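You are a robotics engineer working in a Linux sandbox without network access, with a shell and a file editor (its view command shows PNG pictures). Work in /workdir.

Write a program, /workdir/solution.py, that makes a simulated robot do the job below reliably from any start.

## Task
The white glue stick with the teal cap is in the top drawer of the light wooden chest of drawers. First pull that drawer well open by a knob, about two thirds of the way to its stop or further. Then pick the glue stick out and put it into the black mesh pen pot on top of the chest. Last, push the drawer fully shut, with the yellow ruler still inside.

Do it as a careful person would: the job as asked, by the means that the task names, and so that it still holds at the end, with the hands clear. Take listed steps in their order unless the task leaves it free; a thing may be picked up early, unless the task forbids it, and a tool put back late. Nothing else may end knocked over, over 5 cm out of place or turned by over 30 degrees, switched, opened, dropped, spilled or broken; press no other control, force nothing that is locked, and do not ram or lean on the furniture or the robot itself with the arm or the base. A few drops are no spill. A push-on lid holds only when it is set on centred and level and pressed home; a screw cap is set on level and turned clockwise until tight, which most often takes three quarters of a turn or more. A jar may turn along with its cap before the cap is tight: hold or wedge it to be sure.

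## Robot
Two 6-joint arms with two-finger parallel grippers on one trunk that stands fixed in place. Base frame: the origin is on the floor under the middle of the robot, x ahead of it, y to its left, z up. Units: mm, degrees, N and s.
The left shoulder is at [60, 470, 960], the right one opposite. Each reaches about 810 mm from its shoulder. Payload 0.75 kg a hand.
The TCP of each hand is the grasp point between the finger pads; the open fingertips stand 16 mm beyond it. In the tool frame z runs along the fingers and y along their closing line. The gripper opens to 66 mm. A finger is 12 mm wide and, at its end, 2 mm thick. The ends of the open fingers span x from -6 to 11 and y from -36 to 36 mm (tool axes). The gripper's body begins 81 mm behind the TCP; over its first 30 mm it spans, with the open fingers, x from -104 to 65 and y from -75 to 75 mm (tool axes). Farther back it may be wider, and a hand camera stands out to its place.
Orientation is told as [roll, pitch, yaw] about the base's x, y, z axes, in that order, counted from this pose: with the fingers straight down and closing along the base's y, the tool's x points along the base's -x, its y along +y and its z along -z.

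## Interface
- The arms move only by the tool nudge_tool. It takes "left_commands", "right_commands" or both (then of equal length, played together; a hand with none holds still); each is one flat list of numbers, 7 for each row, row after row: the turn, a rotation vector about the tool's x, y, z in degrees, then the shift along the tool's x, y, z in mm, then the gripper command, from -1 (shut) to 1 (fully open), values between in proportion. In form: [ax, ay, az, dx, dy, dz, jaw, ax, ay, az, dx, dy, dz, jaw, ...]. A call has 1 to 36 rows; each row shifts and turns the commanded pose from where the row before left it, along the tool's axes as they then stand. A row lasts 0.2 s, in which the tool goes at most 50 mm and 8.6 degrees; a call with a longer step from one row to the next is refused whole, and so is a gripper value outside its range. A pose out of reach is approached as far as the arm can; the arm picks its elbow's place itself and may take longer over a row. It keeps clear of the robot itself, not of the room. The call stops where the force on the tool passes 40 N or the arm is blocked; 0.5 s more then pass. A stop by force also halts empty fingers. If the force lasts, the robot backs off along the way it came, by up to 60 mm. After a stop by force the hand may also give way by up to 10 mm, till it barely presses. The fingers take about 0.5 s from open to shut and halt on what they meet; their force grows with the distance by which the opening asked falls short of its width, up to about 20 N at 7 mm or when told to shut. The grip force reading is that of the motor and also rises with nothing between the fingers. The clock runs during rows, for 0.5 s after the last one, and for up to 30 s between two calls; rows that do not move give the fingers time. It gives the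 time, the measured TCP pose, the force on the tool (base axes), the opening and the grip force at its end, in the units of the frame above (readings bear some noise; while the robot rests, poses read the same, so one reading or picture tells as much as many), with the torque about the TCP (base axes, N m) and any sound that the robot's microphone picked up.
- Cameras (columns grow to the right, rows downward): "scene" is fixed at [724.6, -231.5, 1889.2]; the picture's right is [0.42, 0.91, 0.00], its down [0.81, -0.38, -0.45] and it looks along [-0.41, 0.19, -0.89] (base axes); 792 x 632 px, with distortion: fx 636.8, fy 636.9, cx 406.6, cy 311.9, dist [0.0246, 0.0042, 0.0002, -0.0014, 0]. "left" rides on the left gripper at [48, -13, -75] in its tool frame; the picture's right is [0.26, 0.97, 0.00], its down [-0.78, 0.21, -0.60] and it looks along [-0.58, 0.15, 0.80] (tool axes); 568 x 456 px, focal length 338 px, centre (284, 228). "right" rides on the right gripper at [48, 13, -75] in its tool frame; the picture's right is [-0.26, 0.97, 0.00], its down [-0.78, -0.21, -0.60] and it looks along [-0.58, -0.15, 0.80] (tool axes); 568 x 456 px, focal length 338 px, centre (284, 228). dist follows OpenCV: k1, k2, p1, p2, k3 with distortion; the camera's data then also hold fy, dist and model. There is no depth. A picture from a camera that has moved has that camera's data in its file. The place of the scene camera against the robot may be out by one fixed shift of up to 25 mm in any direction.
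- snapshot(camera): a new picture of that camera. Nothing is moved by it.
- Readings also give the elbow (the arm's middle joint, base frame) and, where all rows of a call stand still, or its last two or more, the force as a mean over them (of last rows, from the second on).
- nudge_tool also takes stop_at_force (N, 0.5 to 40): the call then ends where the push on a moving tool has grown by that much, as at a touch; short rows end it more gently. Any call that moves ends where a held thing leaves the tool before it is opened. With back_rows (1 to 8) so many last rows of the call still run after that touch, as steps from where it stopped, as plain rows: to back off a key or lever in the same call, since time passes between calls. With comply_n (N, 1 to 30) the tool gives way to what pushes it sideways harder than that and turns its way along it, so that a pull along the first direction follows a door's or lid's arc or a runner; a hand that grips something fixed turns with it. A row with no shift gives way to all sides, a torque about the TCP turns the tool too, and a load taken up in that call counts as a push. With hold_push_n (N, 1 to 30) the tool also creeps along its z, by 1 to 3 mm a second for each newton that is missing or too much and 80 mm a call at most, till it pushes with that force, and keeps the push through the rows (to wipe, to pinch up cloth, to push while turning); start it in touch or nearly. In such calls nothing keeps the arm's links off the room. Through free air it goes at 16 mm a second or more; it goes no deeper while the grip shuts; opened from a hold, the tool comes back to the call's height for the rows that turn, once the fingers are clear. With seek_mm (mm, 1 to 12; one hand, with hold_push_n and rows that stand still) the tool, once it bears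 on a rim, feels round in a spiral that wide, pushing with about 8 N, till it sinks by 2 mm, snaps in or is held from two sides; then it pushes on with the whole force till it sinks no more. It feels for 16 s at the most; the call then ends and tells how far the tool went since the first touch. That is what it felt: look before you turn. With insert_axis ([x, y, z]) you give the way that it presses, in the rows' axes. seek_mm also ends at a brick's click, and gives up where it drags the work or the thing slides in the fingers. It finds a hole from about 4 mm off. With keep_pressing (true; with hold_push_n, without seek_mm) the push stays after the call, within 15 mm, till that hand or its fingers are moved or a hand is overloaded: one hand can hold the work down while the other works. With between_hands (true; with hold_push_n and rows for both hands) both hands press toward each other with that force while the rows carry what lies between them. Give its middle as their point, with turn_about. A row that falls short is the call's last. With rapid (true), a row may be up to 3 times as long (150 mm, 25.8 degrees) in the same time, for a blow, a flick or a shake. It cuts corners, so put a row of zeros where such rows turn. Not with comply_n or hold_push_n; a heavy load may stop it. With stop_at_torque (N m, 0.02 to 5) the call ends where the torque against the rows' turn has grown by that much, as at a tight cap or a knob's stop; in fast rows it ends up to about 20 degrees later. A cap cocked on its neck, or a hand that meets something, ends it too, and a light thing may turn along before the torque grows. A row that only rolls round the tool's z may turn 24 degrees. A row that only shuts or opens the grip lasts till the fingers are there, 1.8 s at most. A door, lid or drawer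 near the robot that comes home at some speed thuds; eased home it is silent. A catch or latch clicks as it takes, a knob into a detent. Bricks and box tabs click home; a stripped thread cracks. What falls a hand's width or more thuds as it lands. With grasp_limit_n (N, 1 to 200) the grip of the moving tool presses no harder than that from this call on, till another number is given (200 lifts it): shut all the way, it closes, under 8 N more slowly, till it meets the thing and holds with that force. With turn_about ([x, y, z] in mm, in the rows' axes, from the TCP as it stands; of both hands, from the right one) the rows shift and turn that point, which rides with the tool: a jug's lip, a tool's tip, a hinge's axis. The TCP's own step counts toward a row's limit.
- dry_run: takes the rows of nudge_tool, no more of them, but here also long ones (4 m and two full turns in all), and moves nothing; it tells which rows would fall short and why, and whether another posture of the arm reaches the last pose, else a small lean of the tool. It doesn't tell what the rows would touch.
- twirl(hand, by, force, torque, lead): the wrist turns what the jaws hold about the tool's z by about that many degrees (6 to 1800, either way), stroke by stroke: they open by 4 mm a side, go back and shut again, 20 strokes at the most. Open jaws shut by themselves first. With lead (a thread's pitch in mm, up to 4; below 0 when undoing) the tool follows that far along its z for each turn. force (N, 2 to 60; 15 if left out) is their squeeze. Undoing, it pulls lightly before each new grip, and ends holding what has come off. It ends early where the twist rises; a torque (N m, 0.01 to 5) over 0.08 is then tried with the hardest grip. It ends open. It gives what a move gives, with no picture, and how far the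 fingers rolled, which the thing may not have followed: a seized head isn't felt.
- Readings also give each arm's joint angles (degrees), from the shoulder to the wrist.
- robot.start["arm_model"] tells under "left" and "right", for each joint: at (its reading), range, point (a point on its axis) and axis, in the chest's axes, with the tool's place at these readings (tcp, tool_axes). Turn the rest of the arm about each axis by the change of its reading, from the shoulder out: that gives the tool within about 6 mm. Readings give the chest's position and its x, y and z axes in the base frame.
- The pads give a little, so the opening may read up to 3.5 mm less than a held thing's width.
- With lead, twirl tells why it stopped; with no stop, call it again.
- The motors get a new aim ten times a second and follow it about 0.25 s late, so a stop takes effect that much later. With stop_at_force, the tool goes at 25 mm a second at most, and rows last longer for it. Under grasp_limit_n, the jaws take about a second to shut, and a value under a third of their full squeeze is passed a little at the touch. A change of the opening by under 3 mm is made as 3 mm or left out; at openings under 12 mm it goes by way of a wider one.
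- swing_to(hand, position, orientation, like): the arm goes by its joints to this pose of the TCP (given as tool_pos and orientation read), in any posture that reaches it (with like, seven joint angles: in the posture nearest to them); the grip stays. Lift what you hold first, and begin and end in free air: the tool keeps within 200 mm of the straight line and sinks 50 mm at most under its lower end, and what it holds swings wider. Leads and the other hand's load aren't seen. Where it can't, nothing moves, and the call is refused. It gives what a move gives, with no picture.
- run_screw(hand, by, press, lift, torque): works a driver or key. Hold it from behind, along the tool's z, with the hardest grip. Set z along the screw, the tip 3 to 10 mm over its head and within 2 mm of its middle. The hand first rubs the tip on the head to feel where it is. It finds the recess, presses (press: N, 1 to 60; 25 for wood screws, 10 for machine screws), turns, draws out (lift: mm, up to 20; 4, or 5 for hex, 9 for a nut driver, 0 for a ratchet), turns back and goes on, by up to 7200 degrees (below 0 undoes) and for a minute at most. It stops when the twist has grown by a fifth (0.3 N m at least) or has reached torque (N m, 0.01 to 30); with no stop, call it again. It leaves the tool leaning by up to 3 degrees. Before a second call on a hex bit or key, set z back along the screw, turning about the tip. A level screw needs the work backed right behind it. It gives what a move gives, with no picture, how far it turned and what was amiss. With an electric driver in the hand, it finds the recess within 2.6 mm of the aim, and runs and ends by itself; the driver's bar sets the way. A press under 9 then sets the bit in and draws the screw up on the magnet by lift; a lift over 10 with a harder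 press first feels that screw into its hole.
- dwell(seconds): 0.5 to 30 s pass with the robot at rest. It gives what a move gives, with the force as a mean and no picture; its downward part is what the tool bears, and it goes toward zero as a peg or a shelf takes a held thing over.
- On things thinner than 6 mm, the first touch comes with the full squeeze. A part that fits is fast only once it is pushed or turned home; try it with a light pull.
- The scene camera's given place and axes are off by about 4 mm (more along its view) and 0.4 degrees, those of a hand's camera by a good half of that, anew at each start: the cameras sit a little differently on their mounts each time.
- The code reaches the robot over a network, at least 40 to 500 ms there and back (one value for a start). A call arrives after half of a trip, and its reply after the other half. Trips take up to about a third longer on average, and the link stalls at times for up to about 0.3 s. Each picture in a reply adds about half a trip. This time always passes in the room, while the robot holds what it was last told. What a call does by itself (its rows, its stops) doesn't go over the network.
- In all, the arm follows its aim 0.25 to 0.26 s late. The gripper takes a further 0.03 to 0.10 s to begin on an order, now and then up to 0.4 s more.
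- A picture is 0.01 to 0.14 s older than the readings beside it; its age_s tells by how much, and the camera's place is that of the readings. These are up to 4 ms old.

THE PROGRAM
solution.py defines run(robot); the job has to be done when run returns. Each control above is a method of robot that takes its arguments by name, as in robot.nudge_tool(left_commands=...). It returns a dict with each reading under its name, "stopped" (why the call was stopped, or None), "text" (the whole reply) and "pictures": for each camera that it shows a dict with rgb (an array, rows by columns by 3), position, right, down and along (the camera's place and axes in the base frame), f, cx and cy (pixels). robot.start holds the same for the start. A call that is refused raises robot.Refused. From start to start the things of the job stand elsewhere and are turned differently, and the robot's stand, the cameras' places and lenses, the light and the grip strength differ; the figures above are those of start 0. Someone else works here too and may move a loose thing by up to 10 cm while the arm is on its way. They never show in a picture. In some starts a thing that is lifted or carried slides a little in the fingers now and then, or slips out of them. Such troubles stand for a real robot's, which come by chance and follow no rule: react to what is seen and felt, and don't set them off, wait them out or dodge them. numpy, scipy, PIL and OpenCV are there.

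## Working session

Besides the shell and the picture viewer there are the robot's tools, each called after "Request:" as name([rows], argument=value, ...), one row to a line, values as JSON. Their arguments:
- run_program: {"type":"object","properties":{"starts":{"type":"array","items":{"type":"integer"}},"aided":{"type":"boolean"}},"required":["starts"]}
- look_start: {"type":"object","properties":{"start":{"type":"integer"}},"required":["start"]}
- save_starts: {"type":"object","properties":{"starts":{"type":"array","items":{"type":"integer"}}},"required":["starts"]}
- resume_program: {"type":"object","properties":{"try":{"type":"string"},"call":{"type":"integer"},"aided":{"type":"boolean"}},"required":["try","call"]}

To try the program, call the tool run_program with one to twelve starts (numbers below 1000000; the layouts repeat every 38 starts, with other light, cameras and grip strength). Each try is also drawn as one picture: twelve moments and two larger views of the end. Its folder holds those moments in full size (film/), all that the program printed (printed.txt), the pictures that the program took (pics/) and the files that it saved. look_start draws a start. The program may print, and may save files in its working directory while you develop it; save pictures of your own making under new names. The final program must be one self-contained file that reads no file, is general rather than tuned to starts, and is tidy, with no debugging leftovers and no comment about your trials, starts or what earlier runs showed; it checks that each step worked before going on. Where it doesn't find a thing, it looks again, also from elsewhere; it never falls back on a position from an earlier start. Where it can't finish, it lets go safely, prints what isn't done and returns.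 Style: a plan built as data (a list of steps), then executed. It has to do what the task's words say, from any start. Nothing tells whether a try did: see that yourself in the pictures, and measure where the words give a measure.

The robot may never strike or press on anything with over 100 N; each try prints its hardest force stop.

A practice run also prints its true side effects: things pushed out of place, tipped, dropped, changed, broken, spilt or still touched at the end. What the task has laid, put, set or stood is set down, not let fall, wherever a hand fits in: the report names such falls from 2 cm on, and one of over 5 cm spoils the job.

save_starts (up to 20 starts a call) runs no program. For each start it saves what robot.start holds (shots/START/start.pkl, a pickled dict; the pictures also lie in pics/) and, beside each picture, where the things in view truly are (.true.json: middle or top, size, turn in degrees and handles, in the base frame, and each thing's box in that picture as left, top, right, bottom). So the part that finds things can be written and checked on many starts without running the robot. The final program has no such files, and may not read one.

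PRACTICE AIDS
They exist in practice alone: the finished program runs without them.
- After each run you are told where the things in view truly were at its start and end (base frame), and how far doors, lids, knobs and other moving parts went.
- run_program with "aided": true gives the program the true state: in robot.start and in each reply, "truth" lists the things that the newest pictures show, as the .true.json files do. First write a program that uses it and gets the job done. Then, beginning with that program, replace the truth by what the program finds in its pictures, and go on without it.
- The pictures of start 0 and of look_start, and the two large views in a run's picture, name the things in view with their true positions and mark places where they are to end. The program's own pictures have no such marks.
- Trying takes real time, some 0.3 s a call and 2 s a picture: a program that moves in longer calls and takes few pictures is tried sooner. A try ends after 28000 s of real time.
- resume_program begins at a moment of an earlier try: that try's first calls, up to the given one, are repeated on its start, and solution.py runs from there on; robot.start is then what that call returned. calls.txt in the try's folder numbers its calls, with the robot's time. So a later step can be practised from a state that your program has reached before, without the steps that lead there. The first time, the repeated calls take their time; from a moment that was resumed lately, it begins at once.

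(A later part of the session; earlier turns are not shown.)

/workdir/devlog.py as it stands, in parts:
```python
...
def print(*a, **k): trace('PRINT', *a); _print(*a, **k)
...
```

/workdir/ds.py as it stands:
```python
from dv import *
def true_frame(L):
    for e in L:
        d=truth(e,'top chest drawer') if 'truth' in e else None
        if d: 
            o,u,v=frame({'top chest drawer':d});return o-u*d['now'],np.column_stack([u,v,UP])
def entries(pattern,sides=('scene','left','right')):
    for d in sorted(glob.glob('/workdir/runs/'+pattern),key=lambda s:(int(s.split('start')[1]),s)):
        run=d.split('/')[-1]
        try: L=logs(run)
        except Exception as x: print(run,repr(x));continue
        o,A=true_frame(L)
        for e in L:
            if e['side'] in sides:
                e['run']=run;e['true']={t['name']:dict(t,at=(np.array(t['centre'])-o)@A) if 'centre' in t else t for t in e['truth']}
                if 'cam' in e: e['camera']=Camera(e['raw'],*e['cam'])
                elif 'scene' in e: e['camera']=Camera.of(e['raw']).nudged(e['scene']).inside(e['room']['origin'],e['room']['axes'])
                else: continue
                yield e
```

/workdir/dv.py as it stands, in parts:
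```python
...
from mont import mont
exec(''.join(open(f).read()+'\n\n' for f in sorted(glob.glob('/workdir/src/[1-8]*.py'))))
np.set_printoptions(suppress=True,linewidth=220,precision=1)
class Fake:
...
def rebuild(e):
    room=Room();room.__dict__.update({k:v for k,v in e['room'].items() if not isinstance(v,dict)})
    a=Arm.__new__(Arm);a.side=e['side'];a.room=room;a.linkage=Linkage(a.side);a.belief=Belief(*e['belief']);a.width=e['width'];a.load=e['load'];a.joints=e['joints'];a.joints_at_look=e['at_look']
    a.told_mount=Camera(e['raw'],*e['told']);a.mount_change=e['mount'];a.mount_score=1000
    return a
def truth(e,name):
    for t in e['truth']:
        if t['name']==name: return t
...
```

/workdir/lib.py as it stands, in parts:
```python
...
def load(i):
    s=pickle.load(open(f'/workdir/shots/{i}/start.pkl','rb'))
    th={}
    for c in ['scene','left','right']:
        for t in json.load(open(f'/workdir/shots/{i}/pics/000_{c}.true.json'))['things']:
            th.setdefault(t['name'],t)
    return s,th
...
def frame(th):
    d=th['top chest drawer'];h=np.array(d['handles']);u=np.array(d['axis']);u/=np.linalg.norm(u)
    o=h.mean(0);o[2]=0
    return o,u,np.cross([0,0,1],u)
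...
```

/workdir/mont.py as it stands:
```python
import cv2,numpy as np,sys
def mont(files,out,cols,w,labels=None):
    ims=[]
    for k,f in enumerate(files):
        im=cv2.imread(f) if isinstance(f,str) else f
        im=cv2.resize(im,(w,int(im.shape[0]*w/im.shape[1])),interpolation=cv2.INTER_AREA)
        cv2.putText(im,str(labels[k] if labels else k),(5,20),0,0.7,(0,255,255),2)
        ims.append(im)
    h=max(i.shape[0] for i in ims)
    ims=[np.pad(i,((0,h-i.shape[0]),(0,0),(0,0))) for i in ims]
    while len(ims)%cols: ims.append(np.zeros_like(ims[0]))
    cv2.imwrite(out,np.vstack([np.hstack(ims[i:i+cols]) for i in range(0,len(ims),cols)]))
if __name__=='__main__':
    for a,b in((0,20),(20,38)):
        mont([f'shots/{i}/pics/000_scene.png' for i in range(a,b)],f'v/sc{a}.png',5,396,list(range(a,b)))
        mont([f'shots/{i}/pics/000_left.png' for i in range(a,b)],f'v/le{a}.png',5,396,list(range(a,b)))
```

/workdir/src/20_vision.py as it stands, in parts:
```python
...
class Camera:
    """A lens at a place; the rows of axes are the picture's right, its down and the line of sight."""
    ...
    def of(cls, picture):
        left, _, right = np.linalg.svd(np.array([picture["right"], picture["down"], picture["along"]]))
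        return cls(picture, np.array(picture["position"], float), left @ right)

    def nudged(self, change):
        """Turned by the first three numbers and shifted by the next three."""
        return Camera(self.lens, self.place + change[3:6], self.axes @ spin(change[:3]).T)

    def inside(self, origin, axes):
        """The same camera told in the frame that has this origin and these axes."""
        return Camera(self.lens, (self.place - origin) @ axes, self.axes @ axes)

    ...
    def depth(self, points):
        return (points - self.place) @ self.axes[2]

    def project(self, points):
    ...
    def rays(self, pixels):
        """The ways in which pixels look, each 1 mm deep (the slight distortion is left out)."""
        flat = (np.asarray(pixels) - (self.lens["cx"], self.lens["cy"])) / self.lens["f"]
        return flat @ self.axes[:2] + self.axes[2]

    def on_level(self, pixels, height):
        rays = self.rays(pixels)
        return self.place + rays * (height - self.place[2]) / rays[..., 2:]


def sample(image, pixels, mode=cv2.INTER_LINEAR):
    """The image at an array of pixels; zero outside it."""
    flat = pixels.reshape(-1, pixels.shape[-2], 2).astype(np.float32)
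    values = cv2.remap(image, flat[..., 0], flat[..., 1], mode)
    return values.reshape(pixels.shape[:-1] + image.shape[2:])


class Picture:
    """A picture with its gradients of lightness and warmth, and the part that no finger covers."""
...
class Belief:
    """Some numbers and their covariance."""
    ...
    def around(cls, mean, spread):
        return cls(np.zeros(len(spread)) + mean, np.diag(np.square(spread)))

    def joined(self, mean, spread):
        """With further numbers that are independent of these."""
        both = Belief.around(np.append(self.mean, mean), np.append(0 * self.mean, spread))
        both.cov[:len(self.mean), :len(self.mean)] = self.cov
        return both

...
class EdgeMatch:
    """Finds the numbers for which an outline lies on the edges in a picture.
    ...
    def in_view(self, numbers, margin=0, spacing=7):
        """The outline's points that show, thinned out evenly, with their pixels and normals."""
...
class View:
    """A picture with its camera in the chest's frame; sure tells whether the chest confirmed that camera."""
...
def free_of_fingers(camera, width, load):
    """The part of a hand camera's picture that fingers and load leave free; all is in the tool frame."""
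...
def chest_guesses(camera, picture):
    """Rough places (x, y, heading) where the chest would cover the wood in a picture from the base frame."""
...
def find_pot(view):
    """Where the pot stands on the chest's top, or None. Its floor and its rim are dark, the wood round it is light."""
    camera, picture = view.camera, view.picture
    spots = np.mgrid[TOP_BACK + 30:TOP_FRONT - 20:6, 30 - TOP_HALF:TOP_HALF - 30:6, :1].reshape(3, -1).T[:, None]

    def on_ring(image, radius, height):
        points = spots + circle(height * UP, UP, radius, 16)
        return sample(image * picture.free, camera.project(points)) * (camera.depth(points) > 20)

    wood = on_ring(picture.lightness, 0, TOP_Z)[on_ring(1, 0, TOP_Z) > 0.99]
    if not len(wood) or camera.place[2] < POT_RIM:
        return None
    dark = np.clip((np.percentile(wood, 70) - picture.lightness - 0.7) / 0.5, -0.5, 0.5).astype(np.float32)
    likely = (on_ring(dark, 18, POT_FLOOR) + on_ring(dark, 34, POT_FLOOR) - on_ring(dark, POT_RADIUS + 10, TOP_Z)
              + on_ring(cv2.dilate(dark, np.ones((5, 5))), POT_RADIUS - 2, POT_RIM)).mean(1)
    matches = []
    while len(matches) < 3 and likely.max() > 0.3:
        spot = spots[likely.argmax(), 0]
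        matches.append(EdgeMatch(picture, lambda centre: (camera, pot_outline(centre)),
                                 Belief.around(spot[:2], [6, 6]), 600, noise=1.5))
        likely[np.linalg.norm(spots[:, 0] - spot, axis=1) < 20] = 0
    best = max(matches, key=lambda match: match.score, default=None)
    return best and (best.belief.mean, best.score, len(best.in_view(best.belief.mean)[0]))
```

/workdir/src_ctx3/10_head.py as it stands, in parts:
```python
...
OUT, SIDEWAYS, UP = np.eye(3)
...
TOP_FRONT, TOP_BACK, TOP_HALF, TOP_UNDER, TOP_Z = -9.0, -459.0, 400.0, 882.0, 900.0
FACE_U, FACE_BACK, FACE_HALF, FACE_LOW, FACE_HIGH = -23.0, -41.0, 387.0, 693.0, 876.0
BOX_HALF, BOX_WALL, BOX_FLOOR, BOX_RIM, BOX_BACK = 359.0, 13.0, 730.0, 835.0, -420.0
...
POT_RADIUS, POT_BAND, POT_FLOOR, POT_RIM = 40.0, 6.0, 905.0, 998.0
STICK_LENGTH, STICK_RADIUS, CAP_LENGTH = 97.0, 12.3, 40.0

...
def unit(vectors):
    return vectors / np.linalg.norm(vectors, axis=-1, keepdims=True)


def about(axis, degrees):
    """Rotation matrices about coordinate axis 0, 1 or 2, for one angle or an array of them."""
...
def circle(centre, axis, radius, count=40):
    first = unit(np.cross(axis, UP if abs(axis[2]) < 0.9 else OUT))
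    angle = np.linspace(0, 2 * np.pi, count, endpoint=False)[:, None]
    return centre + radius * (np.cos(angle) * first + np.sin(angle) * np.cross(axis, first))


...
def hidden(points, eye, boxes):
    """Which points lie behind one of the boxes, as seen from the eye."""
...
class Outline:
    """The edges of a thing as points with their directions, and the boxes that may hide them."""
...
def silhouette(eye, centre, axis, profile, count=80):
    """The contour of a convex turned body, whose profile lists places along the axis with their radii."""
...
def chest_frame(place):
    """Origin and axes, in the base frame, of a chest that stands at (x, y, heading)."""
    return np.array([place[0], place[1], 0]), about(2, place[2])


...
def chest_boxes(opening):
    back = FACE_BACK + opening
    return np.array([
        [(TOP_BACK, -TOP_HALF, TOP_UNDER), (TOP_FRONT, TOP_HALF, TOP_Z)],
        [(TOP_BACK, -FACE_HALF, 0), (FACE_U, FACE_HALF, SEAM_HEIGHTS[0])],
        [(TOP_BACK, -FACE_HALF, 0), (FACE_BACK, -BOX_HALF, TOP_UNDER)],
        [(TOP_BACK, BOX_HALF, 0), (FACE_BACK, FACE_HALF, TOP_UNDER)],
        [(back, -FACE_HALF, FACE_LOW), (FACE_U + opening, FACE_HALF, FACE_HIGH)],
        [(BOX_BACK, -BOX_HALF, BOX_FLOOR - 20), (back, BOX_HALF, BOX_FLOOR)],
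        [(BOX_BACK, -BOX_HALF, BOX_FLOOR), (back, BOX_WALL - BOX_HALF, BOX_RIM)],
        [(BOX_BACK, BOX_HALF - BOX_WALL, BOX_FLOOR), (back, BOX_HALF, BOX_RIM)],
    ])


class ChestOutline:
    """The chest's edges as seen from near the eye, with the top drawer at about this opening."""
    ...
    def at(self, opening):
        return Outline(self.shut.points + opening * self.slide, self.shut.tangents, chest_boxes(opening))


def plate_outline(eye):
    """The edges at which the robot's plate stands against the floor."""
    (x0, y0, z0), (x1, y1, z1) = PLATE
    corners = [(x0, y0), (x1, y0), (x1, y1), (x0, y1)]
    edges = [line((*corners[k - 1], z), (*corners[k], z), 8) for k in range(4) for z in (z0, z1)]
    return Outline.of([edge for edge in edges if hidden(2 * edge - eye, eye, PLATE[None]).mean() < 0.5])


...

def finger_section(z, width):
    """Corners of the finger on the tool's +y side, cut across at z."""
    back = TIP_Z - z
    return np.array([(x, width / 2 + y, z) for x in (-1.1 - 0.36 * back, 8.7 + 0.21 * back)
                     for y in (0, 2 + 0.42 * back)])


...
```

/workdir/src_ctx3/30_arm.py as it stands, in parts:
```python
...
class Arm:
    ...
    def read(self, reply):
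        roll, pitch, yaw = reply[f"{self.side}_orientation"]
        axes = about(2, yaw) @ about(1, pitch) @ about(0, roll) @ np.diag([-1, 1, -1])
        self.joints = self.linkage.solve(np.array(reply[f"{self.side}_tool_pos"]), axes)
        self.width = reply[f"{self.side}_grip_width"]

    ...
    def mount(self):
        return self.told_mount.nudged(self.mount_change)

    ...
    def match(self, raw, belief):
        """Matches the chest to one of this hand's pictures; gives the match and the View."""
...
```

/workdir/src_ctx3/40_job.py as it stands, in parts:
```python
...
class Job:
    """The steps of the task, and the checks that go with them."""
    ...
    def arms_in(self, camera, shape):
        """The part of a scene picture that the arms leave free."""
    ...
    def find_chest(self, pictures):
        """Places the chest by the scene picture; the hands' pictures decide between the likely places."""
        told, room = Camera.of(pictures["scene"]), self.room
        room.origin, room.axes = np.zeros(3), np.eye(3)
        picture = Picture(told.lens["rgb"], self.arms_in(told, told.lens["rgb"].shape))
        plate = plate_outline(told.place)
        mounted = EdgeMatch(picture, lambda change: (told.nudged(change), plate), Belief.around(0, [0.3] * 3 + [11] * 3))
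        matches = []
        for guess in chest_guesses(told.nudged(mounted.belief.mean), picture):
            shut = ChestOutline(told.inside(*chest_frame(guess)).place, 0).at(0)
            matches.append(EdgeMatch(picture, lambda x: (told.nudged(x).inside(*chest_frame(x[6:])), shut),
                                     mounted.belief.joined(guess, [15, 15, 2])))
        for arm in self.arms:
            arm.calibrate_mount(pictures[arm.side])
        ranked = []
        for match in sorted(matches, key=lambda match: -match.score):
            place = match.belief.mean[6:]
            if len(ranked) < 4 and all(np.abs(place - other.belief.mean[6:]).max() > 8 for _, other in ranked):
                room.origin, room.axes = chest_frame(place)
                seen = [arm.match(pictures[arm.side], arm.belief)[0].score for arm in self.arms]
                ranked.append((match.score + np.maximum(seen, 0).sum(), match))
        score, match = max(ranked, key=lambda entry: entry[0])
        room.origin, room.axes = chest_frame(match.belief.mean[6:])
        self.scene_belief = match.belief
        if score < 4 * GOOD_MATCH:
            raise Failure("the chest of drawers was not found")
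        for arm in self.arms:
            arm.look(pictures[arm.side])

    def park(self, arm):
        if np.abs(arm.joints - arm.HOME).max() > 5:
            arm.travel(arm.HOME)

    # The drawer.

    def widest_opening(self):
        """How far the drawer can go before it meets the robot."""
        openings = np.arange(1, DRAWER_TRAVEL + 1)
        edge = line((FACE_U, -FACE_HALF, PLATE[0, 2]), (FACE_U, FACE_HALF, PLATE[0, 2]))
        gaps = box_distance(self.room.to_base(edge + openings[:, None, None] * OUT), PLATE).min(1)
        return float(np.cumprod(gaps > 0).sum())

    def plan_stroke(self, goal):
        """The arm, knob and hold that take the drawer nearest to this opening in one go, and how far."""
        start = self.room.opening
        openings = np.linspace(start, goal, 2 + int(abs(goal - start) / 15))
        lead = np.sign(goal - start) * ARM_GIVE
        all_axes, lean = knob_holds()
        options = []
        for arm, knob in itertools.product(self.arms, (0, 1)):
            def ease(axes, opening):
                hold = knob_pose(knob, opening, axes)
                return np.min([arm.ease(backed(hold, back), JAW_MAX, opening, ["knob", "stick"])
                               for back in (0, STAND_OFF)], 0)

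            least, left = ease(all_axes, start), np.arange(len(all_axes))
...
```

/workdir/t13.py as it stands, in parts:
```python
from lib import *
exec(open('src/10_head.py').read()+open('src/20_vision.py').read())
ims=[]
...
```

View /workdir/v/c8.png

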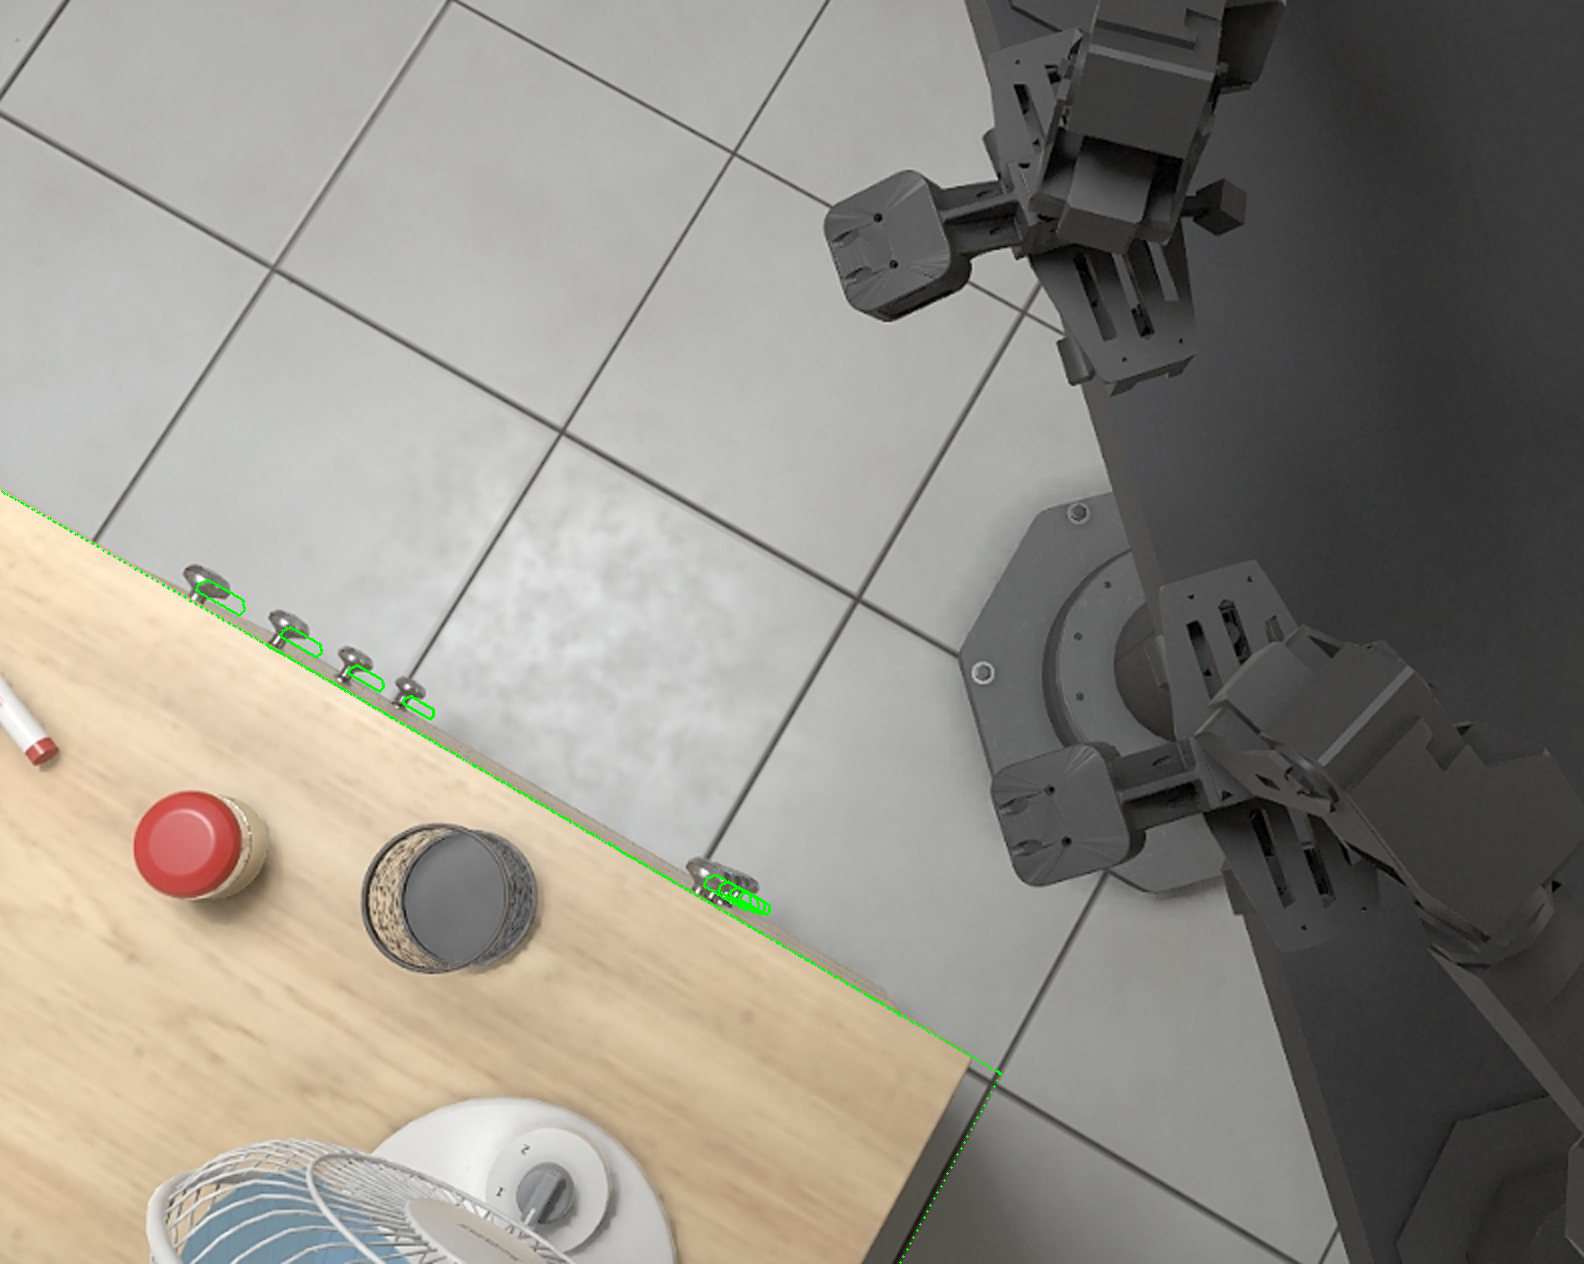

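```bash
cd /workdir; cat > t38.py <<'E'
from dv import *
s,th=load(8);job=Job(Fake(s));pictures=s['pictures'];o,u,v=frame(th)
told=Camera.of(pictures['scene']);picture = Picture(told.lens["rgb"], job.arms_in(told, told.lens["rgb"].shape))
plate = plate_outline(told.place)
mounted = EdgeMatch(picture, lambda change: (told.nudged(change), plate), Belief.around(0, [0.3] * 3 + [11] * 3))
print(mounted.score,mounted.belief.mean,np.sqrt(np.diag(mounted.belief.cov)))
T=np.array([*o[:2],np.degrees(np.arctan2(u[1],u[0]))%360]);print(T)
def m(guess,sp=[15,15,2]):
    shut = ChestOutline(told.inside(*chest_frame(guess)).place, 0).at(0)
    return EdgeMatch(picture, lambda x: (told.nudged(x).inside(*chest_frame(x[6:])), shut),mounted.belief.joined(guess, sp))
for guess in [T]+chest_guesses(told.nudged(mounted.belief.mean), picture):
    a=m(guess);b=m(a.belief.mean[6:]);print(guess-T,round(a.score,1),a.belief.mean[6:]-T,round(b.score,1),b.belief.mean[6:]-T)
E
OMP_NUM_THREADS=1 python3 t38.py
```

```text
19.28341970643886 [ 0.   0.1  0.1 -7.  -0.   1.7] [ 0.3  0.3  0.2  5.9 11.  10.8]
[662. -45. 225.]
[0. 0. 0.] 79.2 [  0.  -14.6   0.2] 78.2 [ -0.1 -20.1   0.2]
[160.8 430.8 -93.8] 27.2 [144.8 421.2 -90.1] 34.3 [136.8 421.5 -90. ]
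[138.7 423.4 -90.5] 35.4 [136.3 422.6 -90. ] 35.0 [136.  422.4 -89.9]
[-114.2  125.2  -14.2] -3.5 [-120.5  118.6   -8. ] 61.3 [-124.   111.4   -0.4]
[-36.4  23.7  -0.1] 75.3 [-13.6   2.4   0.2] 80.0 [ -0.2 -13.8   0.2]
[-24.3 -12.7   9.2] 29.1 [-14.1 -13.5   1.7] 80.9 [ -0.3 -19.7   0.2]
[ 328.   375.1 -107.9] -7.1 [ 333.3  348.5 -109.2] 0.2 [ 356.4  343.6 -108.6]
[164.6 410.8 -91.6] 29.4 [145.5 412.8 -90. ] 33.4 [136.9 418.2 -90. ]
[-101.   139.8  -17.4] -10.6 [-89.4 140.3 -13.6] -3.2 [-92.6 138.2  -9.4]
[-2.6 -8.6  0. ] 80.6 [ -0.1 -17.8   0.2] 81.2 [ -0.1 -21.2   0.2]
[ -6.7 -28.    5.1] 79.7 [ -2.3 -16.6   0. ] 80.7 [ -0.1 -20.7   0.2]
[201.5 409.3 -95.4] 17.7 [158.8 405.6 -90.2] 31.0 [145.  410.9 -90. ]
[-47.8 110.8 -11.2] -2.6 [-50.4  89.9  -9.5] 40.8 [-71.8  71.1  -0.8]
```

```bash
cd /workdir; python3 - <<'E'
import re
def sub(f,a,b,n=1):
    s=open(f).read();assert s.count(a)>=1,(f,a);open(f,'w').write(s.replace(a,b) if n==0 else s.replace(a,b,n))
H,V,A,J=['src/'+x for x in('10_head.py','20_vision.py','30_arm.py','40_job.py')]
sub(H,"""        [(BOX_BACK, -BOX_HALF, BOX_FLOOR - 20), (back, BOX_HALF, BOX_FLOOR)],
""","""        [(BOX_BACK, -BOX_HALF, BOX_FLOOR - 20), (back, BOX_HALF, BOX_FLOOR)],
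        [(back - BOX_WALL, -BOX_HALF, BOX_FLOOR), (back, BOX_HALF, BOX_RIM)],
""")
sub(H,"97.0, 12.3, 40.0","97.0, 12.3, 36.0")
sub(H,'''def finger_section(z, width):''','''def standing_stick(spot, level):
    """A stick is given by its two ends: the top of its cap, and its foot."""
    return np.array([(*spot[:2], level + STICK_LENGTH), (*spot[:2], level)])


def lying_stick(cap_and_heading, level):
    u, v, heading = cap_and_heading
    return (u, v, level + STICK_RADIUS) + np.outer((0, STICK_LENGTH) - np.array(CAP_LENGTH / 2), about(2, heading)[:, 0])


def stick_contour(eye, stick, length=STICK_LENGTH):
    """The contour of so much of a stick, counted from the top of its cap."""
    profile = [(0, 0.6 * STICK_RADIUS), (2.5, STICK_RADIUS), (length, STICK_RADIUS)]
    return silhouette(eye, stick[0], unit(stick[1] - stick[0]), profile)


def finger_section(z, width):''')
s=open(V).read()
s=s[:s.index("    best = max(matches, key=lambda match: match.score, default=None)")]+'''    for match in sorted(matches, key=lambda match: -match.score):
        if match.score > max(15, 0.4 * len(match.in_view(match.belief.mean)[0])):
            return match.belief.mean
    return None


class TealPatch:
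    """A patch of the cap's colour in a view, against which places of the stick are tried."""

    def __init__(self, view, teal, box, middle):
        low, size = box[:2], box[2:4]
        self.view, self.middle, self.step = view, middle, max(1.0, size.max() / 25)
        rim = 4 + 0.6 * size.max()
        self.pixels = np.stack(np.meshgrid(*map(np.arange, low - rim, low + size + rim, [self.step] * 2)), -1).reshape(-1, 2)
        self.teal, self.free = sample(teal, self.pixels), sample(view.picture.free, self.pixels)

    @classmethod
    def all_in(cls, view):
        red, green, blue = np.moveaxis(np.log(view.picture.colour + 12), -1, 0)
        cool = (np.minimum(green, blue) - red - 0.5 * np.abs(green - blue)) * view.picture.free
        count, labels, boxes, middles = cv2.connectedComponentsWithStats((cool > 0.2).astype(np.uint8))
        strong = np.bincount(labels[cool > 0.29], minlength=count)
        teal = np.clip((cool - 0.08) / 0.2, 0, 1)
        return [cls(view, teal, boxes[k], middles[k]) for k in np.argsort(-strong)[:4] if strong[k] >= 12]

    def cover(self, stick):
        """For each pixel, from 0 to 1: whether this stick's cap would cover it."""
        camera, ways = self.view.camera, circle(np.zeros(3), UP, 1, 32)[:, :2].T
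        reach = (camera.project(stick_contour(camera.place, stick, CAP_LENGTH)) @ ways).max(0)
        return np.clip(0.5 - (self.pixels @ ways - reach).max(1) / (2 * self.step), 0, 1)

    def fit(self, stick_at, numbers, spread, boxes=()):
        """The numbers for which stick_at(numbers) covers the patch best, and how well, from 0 to 1."""
        camera, start = self.view.camera, np.array(numbers)
        for _ in range(2):
            cap = stick_at(numbers)[0] + CAP_LENGTH / 2 * unit(np.diff(stick_at(numbers), axis=0)[0])
            points = camera.place + (camera.depth(cap) - STICK_RADIUS) * camera.rays(self.pixels)
            shown = self.free * ~hidden(points, camera.place, boxes)
            numbers = least_squares(lambda x: np.append(shown * (self.cover(stick_at(x)) - self.teal), (x - start) / spread),
                                    numbers, x_scale=spread, xtol=1e-4, max_nfev=25).x
        cover = shown * self.cover(stick_at(numbers))
        return numbers, np.minimum(cover, self.teal).sum() / np.maximum(cover, self.teal * (self.teal > 0.4)).sum()


def stick_guesses(view, opening):
    """Ways in which the stick may stand or lie, in the drawer or on the top, each with how well it fits the view."""
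    camera, boxes, guesses = view.camera, chest_boxes(opening), []
    floors = [(BOX_FLOOR, (BOX_BACK + opening, -BOX_HALF), (FACE_BACK + opening, BOX_HALF)),
              (TOP_Z, (TOP_BACK, -TOP_HALF), (TOP_FRONT, TOP_HALF))]
    for patch, (level, low, high) in itertools.product(TealPatch.all_in(view), floors):
        def spot_at(height):
            spot = camera.on_level(patch.middle, level + height)
            return [spot[:2]] if camera.depth(spot) > 20 and (low < spot[:2]).all() and (spot[:2] < high).all() else []

        for spot in spot_at(STICK_LENGTH - CAP_LENGTH / 2) or spot_at(STICK_LENGTH):
            spot, quality = patch.fit(lambda x: standing_stick(x, level), spot, [40, 40], boxes)
            guesses.append((quality, standing_stick(spot, level)))
        for spot in spot_at(STICK_RADIUS):
            numbers, quality = max((patch.fit(lambda x: lying_stick(x, level), [*spot, heading], [40, 40, 90], boxes)
                                    for heading in (0, 60, 120)), key=lambda fit: fit[1])

            def model(x):
                return camera, Outline.of([stick_contour(camera.place, lying_stick(x, level))], boxes)

            body = max((EdgeMatch(view.picture, model, Belief.around(numbers + (0, 0, turn), [1, 1, 6]), 300, noise=1.5)
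                        for turn in (0, 180)), key=lambda match: match.score)
            guesses.append((quality, lying_stick(body.belief.mean, level)))
    return guesses
'''
open(V,'w').write(s)
E
cat > t39.py <<'E'
from ds import *
np.set_printoptions(precision=1)
for e in entries(sys.argv[1]):
    st=e['true'].get('glue stick')
    if e['side']=='scene': free=None;t=truth(e,'top chest drawer')['now']
    else:
        a=rebuild(e);free=free_of_fingers(a.mount(),a.width,a.load);t=e['opening']
    v=View(e['camera'],Picture(e['raw']['rgb'],free));t0=time.time()
    G=sorted(stick_guesses(v,t),key=lambda g:-g[0])
    if G or (st and e['side']=='scene'): print(e['run'][9:],e['side'],e['n'],G and st and G[0][1].mean(0)-st['at'],[f"{'SL'[int(abs(s[0,2]-s[1,2])<9)]}{'dt'[int(s[1,2]>890)]}{q:.2f}" for q,s in G],f'{time.time()-t0:.1f}s')
E
OMP_NUM_THREADS=1 python3 t39.py '0[01][01789]_start*' | sed "s/'//g"
```

```text
0 scene 51 [ 3.  -5.4 -0.5] [Sd0.62, Ld0.51] 0.9s
1 left 77 [15.4  4.1 -0.5] [Sd0.40] 0.0s
2 scene 26 [-0.7  1.4 -0.5] [Sd0.61, Ld0.57] 0.5s
3 scene -1 [ 5.1 -2.  -0.5] [Sd0.81, Ld0.59] 0.4s
3 left 58 [ 6.  -3.5 -0.5] [Sd0.92, Ld0.75] 0.4s
3 left 60 [ 2.1 -3.5 -0.5] [Sd0.84, Ld0.61] 0.5s
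4 scene -1 [ 3.7  0.3 -0.5] [Sd0.94, Ld0.73] 0.8s
4 left 31 [ 2.3 -3.  -0.5] [Sd0.86, Ld0.65] 0.5s
4 left 33 [ 1.  -3.6 -0.5] [Sd0.89, Ld0.85] 0.5s
4 left 35 [ 1.4 -4.1 -0.5] [Sd0.85, Ld0.56] 0.5s
4 left 37 [-2.6 -3.  -0.5] [Sd0.84, Ld0.47] 0.6s
5 scene 69 [ 2.9 -3.  -0.5] [Sd0.85, Ld0.63] 0.8s
6 scene 45 [ 2.8 -1.6 -0.5] [Sd0.74, Ld0.64] 0.8s
7 scene 50 [ 6.4  0.7 -0.5] [Sd0.65, Ld0.53] 0.8s
8 scene 46 [ 4.9 17.3 -0.5] [Sd0.82, Ld0.60] 0.8s
9 scene 41 [ 3.1 -2.8 -0.5] [Sd0.78, Ld0.62] 0.8s
10 right 23 [-8.2  1.8 -0.5] [Sd0.74, Ld0.70] 0.5s
10 scene 45 [ 4.9 -2.5 -0.5] [Sd0.78, Ld0.62] 0.8s
11 right 24 [-168.4   14.5  -36.7] [Ld0.68, Sd0.62] 0.3s
11 scene 46 [ 5.  -1.3 -0.5] [Sd0.71, Ld0.53] 0.8s
12 scene 43 [  3.5 -13.4  -0.5] [Sd0.61] 0.0s
13 scene 42 [ 3.5 -1.5 -0.5] [Sd0.84, Ld0.61] 0.4s
14 scene 46 [ 1.1 -3.4 -0.5] [Sd0.69, Ld0.62] 0.8s
15 scene 43 [ 2.7 -2.7 -0.5] [Sd0.90, Ld0.54] 0.8s
16 scene 44 [ 1.9 -3.1 -0.5] [Sd0.69, Ld0.53] 0.9s
17 scene 50 [ 1.5 -3.4 -0.5] [Sd0.77, Ld0.64] 0.8s
18 scene 50 [ 3.5 -1.5 -0.5] [Sd0.94, Ld0.73] 0.8s
19 scene 63 [ 38.3 -48.9 -36.7] [Ld0.83, Sd0.78] 0.8s
20 left 75 [-26.8  12.1 -36.7] [Ld0.82, Sd0.67] 0.5s
21 scene 32 [ 3.  -4.2 -0.5] [Sd0.89, Ld0.71] 0.8s
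22 scene 48 [ 4.4 -4.3 -0.5] [Sd0.80, Ld0.64] 0.7s
23 scene 48 [ 3.1 -2.5 -0.5] [Sd0.71, Ld0.49] 0.7s
24 scene 50 [ 2.9 -5.4 -0.5] [Sd0.71, Ld0.58] 0.7s
25 right 25 [-8.  -0.8 -0.5] [Sd0.93, Ld0.48] 0.5s
25 scene 50 [ 4.1 -0.9 -0.5] [Sd0.71, Ld0.50] 0.7s
26 scene 43 [ 2.1 -3.  -0.5] [Sd0.71, Ld0.62] 0.7s
27 scene 47 [ 3.7 -5.7 -0.5] [Sd0.73, Ld0.53] 0.7s
30 scene 48 [ 2.7 -2.3 -0.5] [Sd0.92, Ld0.68] 0.8s
31 scene 53 [ 3.9 -1.7 -0.5] [Sd0.86, Ld0.57] 0.7s
32 right 56 [-11.8   0.2  -0.5] [Sd0.79, Ld0.77] 0.5s
32 scene 81 [ 3.3 -1.  -0.5] [Sd0.91, Ld0.60] 0.7s
33 scene 49 [ 2.2 -2.4 -0.5] [Sd0.74, Ld0.63] 0.7s
34 scene 39 [ 2.8 -1.5 -0.5] [Sd0.96, Ld0.77] 0.8s
36 scene 41 [ 5.  -2.8 -0.5] [Sd0.91, Ld0.43] 0.8s
37 scene 46 [ 3.4 -2.2 -0.5] [Sd0.89, Ld0.75] 0.7s
```

```bash
cd /workdir; cat > ed.py <<'E'
def sub(f,a,b,n=1):
    s=open(f).read();assert s.count(a)>=1,(f,a);open(f,'w').write(s.replace(a,b) if n==0 else s.replace(a,b,n))
def between(f,a,b,new):
    s=open(f).read();i=s.index(a);j=s.index(b,i) if b else len(s);open(f,'w').write(s[:i]+new+s[j:])
H,V,A,J,R=['/workdir/src/'+x for x in('10_head.py','20_vision.py','30_arm.py','40_job.py','90_run.py')]
E
python3 - <<'E'
from ed import *
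between(V,"    def __init__(self, view, teal, box, middle):","    def cover(self",'''    def __init__(self, view, cool, box, middle):
        low, size = box[:2], box[2:4]
        self.view, self.middle, self.step = view, middle, max(1.0, size.max() / 25)
        rim = 4 + 0.6 * size.max()
        self.pixels = np.stack(np.meshgrid(*map(np.arange, low - rim, low + size + rim, [self.step] * 2)), -1).reshape(-1, 2)
        cool, self.free = sample(cool, self.pixels), sample(view.picture.free, self.pixels)
        around, peak = np.clip(np.median(cool), -0.25, 0.1), np.percentile(cool[cool > 0.1], 85)
        self.teal = np.clip(((cool - around) / (peak - around) - 0.15) / 0.3, 0, 1) * self.free

    @classmethod
    def all_in(cls, view):
        red, green, blue = np.moveaxis(np.log(view.picture.colour + 12), -1, 0)
        cool = np.minimum(green, blue) - red - 0.5 * np.abs(green - blue)
        count, labels, boxes, middles = cv2.connectedComponentsWithStats(np.uint8(cool * view.picture.free > 0.2))
        strong = np.bincount(labels[cool * view.picture.free > 0.29], minlength=count)
        return [cls(view, cool, boxes[k], middles[k]) for k in np.argsort(-strong)[:3] if strong[k] >= 12]

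''')
E
OMP_NUM_THREADS=1 python3 t39.py '0[01][01789]_start*' | sed "s/'//g" | paste - -
```

```text
0 scene 51 [ 3.2 -4.9 -0.5] [Sd0.80, Ld0.62] 0.8s	1 left 77 [ 5.4  3.3 -0.5] [Sd0.55] 0.0s
2 scene 26 [ 0.9  0.9 -0.5] [Sd0.69, Ld0.65] 0.5s	3 scene -1 [ 5.1 -2.  -0.5] [Sd0.89, Ld0.63] 0.5s
3 left 58 [ 5.  -4.1 -0.5] [Sd0.91, Ld0.73] 0.4s	3 left 60 [ 2.1 -3.6 -0.5] [Sd0.87, Ld0.61] 0.6s
4 scene -1 [ 3.7  0.1 -0.5] [Sd0.89, Ld0.69] 0.8s	4 left 31 [ 2.3 -3.  -0.5] [Sd0.85, Ld0.64] 0.5s
4 left 33 [ 1.  -3.6 -0.5] [Sd0.85, Ld0.83] 0.5s	4 left 35 [ 1.4 -4.  -0.5] [Sd0.83, Ld0.56] 0.5s
4 left 37 [-2.7 -2.9 -0.5] [Sd0.81, Ld0.48] 0.6s	5 scene 69 [ 3.  -3.  -0.5] [Sd0.84, Ld0.63] 0.7s
6 scene 45 [ 2.8 -1.4 -0.5] [Sd0.86, Ld0.72] 0.7s	7 scene 50 [ 5.3  1.  -0.5] [Sd0.78, Ld0.62] 0.8s
8 scene 46 [ 4.9 17.3 -0.5] [Sd0.83, Ld0.60] 0.8s	9 scene 41 [ 3.  -2.6 -0.5] [Sd0.84, Ld0.66] 0.8s
10 right 23 [-143.9   46.1  -36.7] [Ld0.80, Sd0.75] 0.5s	10 scene 45 [ 4.9 -2.5 -0.5] [Sd0.82, Ld0.65] 0.8s
11 right 24 [-142.1   45.   -36.7] [Ld0.86, Sd0.79] 0.5s	11 scene 46 [ 4.9 -1.2 -0.5] [Sd0.87, Ld0.63] 0.8s
12 scene 43 [ 2.8 -2.8 -0.5] [Sd0.88] 0.0s	13 scene 42 [ 3.6 -1.6 -0.5] [Sd0.90, Ld0.65] 0.4s
14 scene 46 [ 1.2 -3.  -0.5] [Sd0.84, Ld0.73] 0.8s	15 scene 43 [ 2.7 -2.7 -0.5] [Sd0.90, Ld0.53] 0.8s
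16 scene 44 [ 1.9 -2.2 -0.5] [Sd0.88, Ld0.62] 0.8s	17 scene 50 [ 1.6 -3.1 -0.5] [Sd0.87, Ld0.70] 0.8s
18 scene 50 [ 3.5 -1.6 -0.5] [Sd0.92, Ld0.71] 0.8s	19 scene 63 [ 3.6 -1.9 -0.5] [Sd0.89, Ld0.86] 0.8s
20 left 75 [ 3.6 -1.1 -0.5] [Sd0.84, Ld0.74] 0.5s	21 scene 32 [ 3.  -4.3 -0.5] [Sd0.87, Ld0.68] 0.8s
22 scene 48 [ 4.3 -4.2 -0.5] [Sd0.84, Ld0.66] 0.8s	23 scene 48 [ 3.2 -2.6 -0.5] [Sd0.91, Ld0.61] 0.8s
24 scene 50 [ 2.9 -4.7 -0.5] [Sd0.82, Ld0.65] 0.8s	25 right 25 [-7.2 -0.7 -0.5] [Sd0.84, Ld0.46] 0.5s
25 scene 50 [ 4.1 -0.7 -0.5] [Sd0.88, Ld0.61] 0.8s	26 scene 43 [ 2.3 -3.  -0.5] [Sd0.87, Ld0.72] 0.8s
27 scene 47 [ 3.7 -5.6 -0.5] [Sd0.85, Ld0.61] 0.8s	30 scene 48 [ 2.6 -2.4 -0.5] [Sd0.87, Ld0.64] 0.8s
31 scene 53 [ 3.9 -1.7 -0.5] [Sd0.93, Ld0.61] 0.8s	32 right 56 [-13.1   0.3  -0.5] [Sd0.83, Ld0.78] 0.5s
32 scene 81 [ 3.3 -1.  -0.5] [Sd0.92, Ld0.62] 0.8s	33 scene 49 [ 2.1 -2.2 -0.5] [Sd0.85, Ld0.69] 0.9s
34 scene 39 [ 2.8 -1.6 -0.5] [Sd0.90, Ld0.71] 0.9s	36 scene 41 [ 4.9 -2.7 -0.5] [Sd0.91, Ld0.42] 0.8s
37 scene 46 [ 3.4 -2.3 -0.5] [Sd0.87, Ld0.74] 0.8s	
```

```bash
cd /workdir; cat > t40.py <<'E'
from ds import *
import ds,dv
E=[e for e in entries('007_start[34]',('left',)) if e['n'] in(31,35,37,58,60) and 'glue stick' in e['true']]
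P=[]
for e in E:
    a=rebuild(e);v=View(e['camera'],Picture(e['raw']['rgb'],free_of_fingers(a.mount(),a.width,a.load)));P.append((TealPatch.all_in(v)[0],e['true']['glue stick']['at']))
for R in(11.8,12.3,12.8):
  for L in(32,34,36,38,40):
    dv.STICK_RADIUS=R;dv.CAP_LENGTH=L
    print(R,L,np.round([p.fit(lambda x:standing_stick(x,730),c[:2],[40,40])[1] for p,c in P],2).tolist())
E
OMP_NUM_THREADS=1 python3 t40.py
```

```text
11.8 32 [0.89, 0.84, 0.83, 0.81, 0.8]
11.8 34 [0.91, 0.86, 0.85, 0.83, 0.81]
11.8 36 [0.92, 0.88, 0.87, 0.84, 0.82]
11.8 38 [0.92, 0.89, 0.88, 0.85, 0.83]
11.8 40 [0.93, 0.89, 0.87, 0.85, 0.83]
12.3 32 [0.89, 0.83, 0.83, 0.81, 0.79]
12.3 34 [0.9, 0.86, 0.84, 0.82, 0.8]
12.3 36 [0.91, 0.87, 0.85, 0.83, 0.81]
12.3 38 [0.92, 0.87, 0.85, 0.83, 0.82]
12.3 40 [0.93, 0.85, 0.83, 0.82, 0.81]
12.8 32 [0.89, 0.83, 0.82, 0.8, 0.79]
12.8 34 [0.9, 0.84, 0.83, 0.81, 0.79]
12.8 36 [0.91, 0.84, 0.83, 0.81, 0.8]
12.8 38 [0.92, 0.84, 0.81, 0.8, 0.79]
12.8 40 [0.92, 0.82, 0.79, 0.79, 0.78]
```

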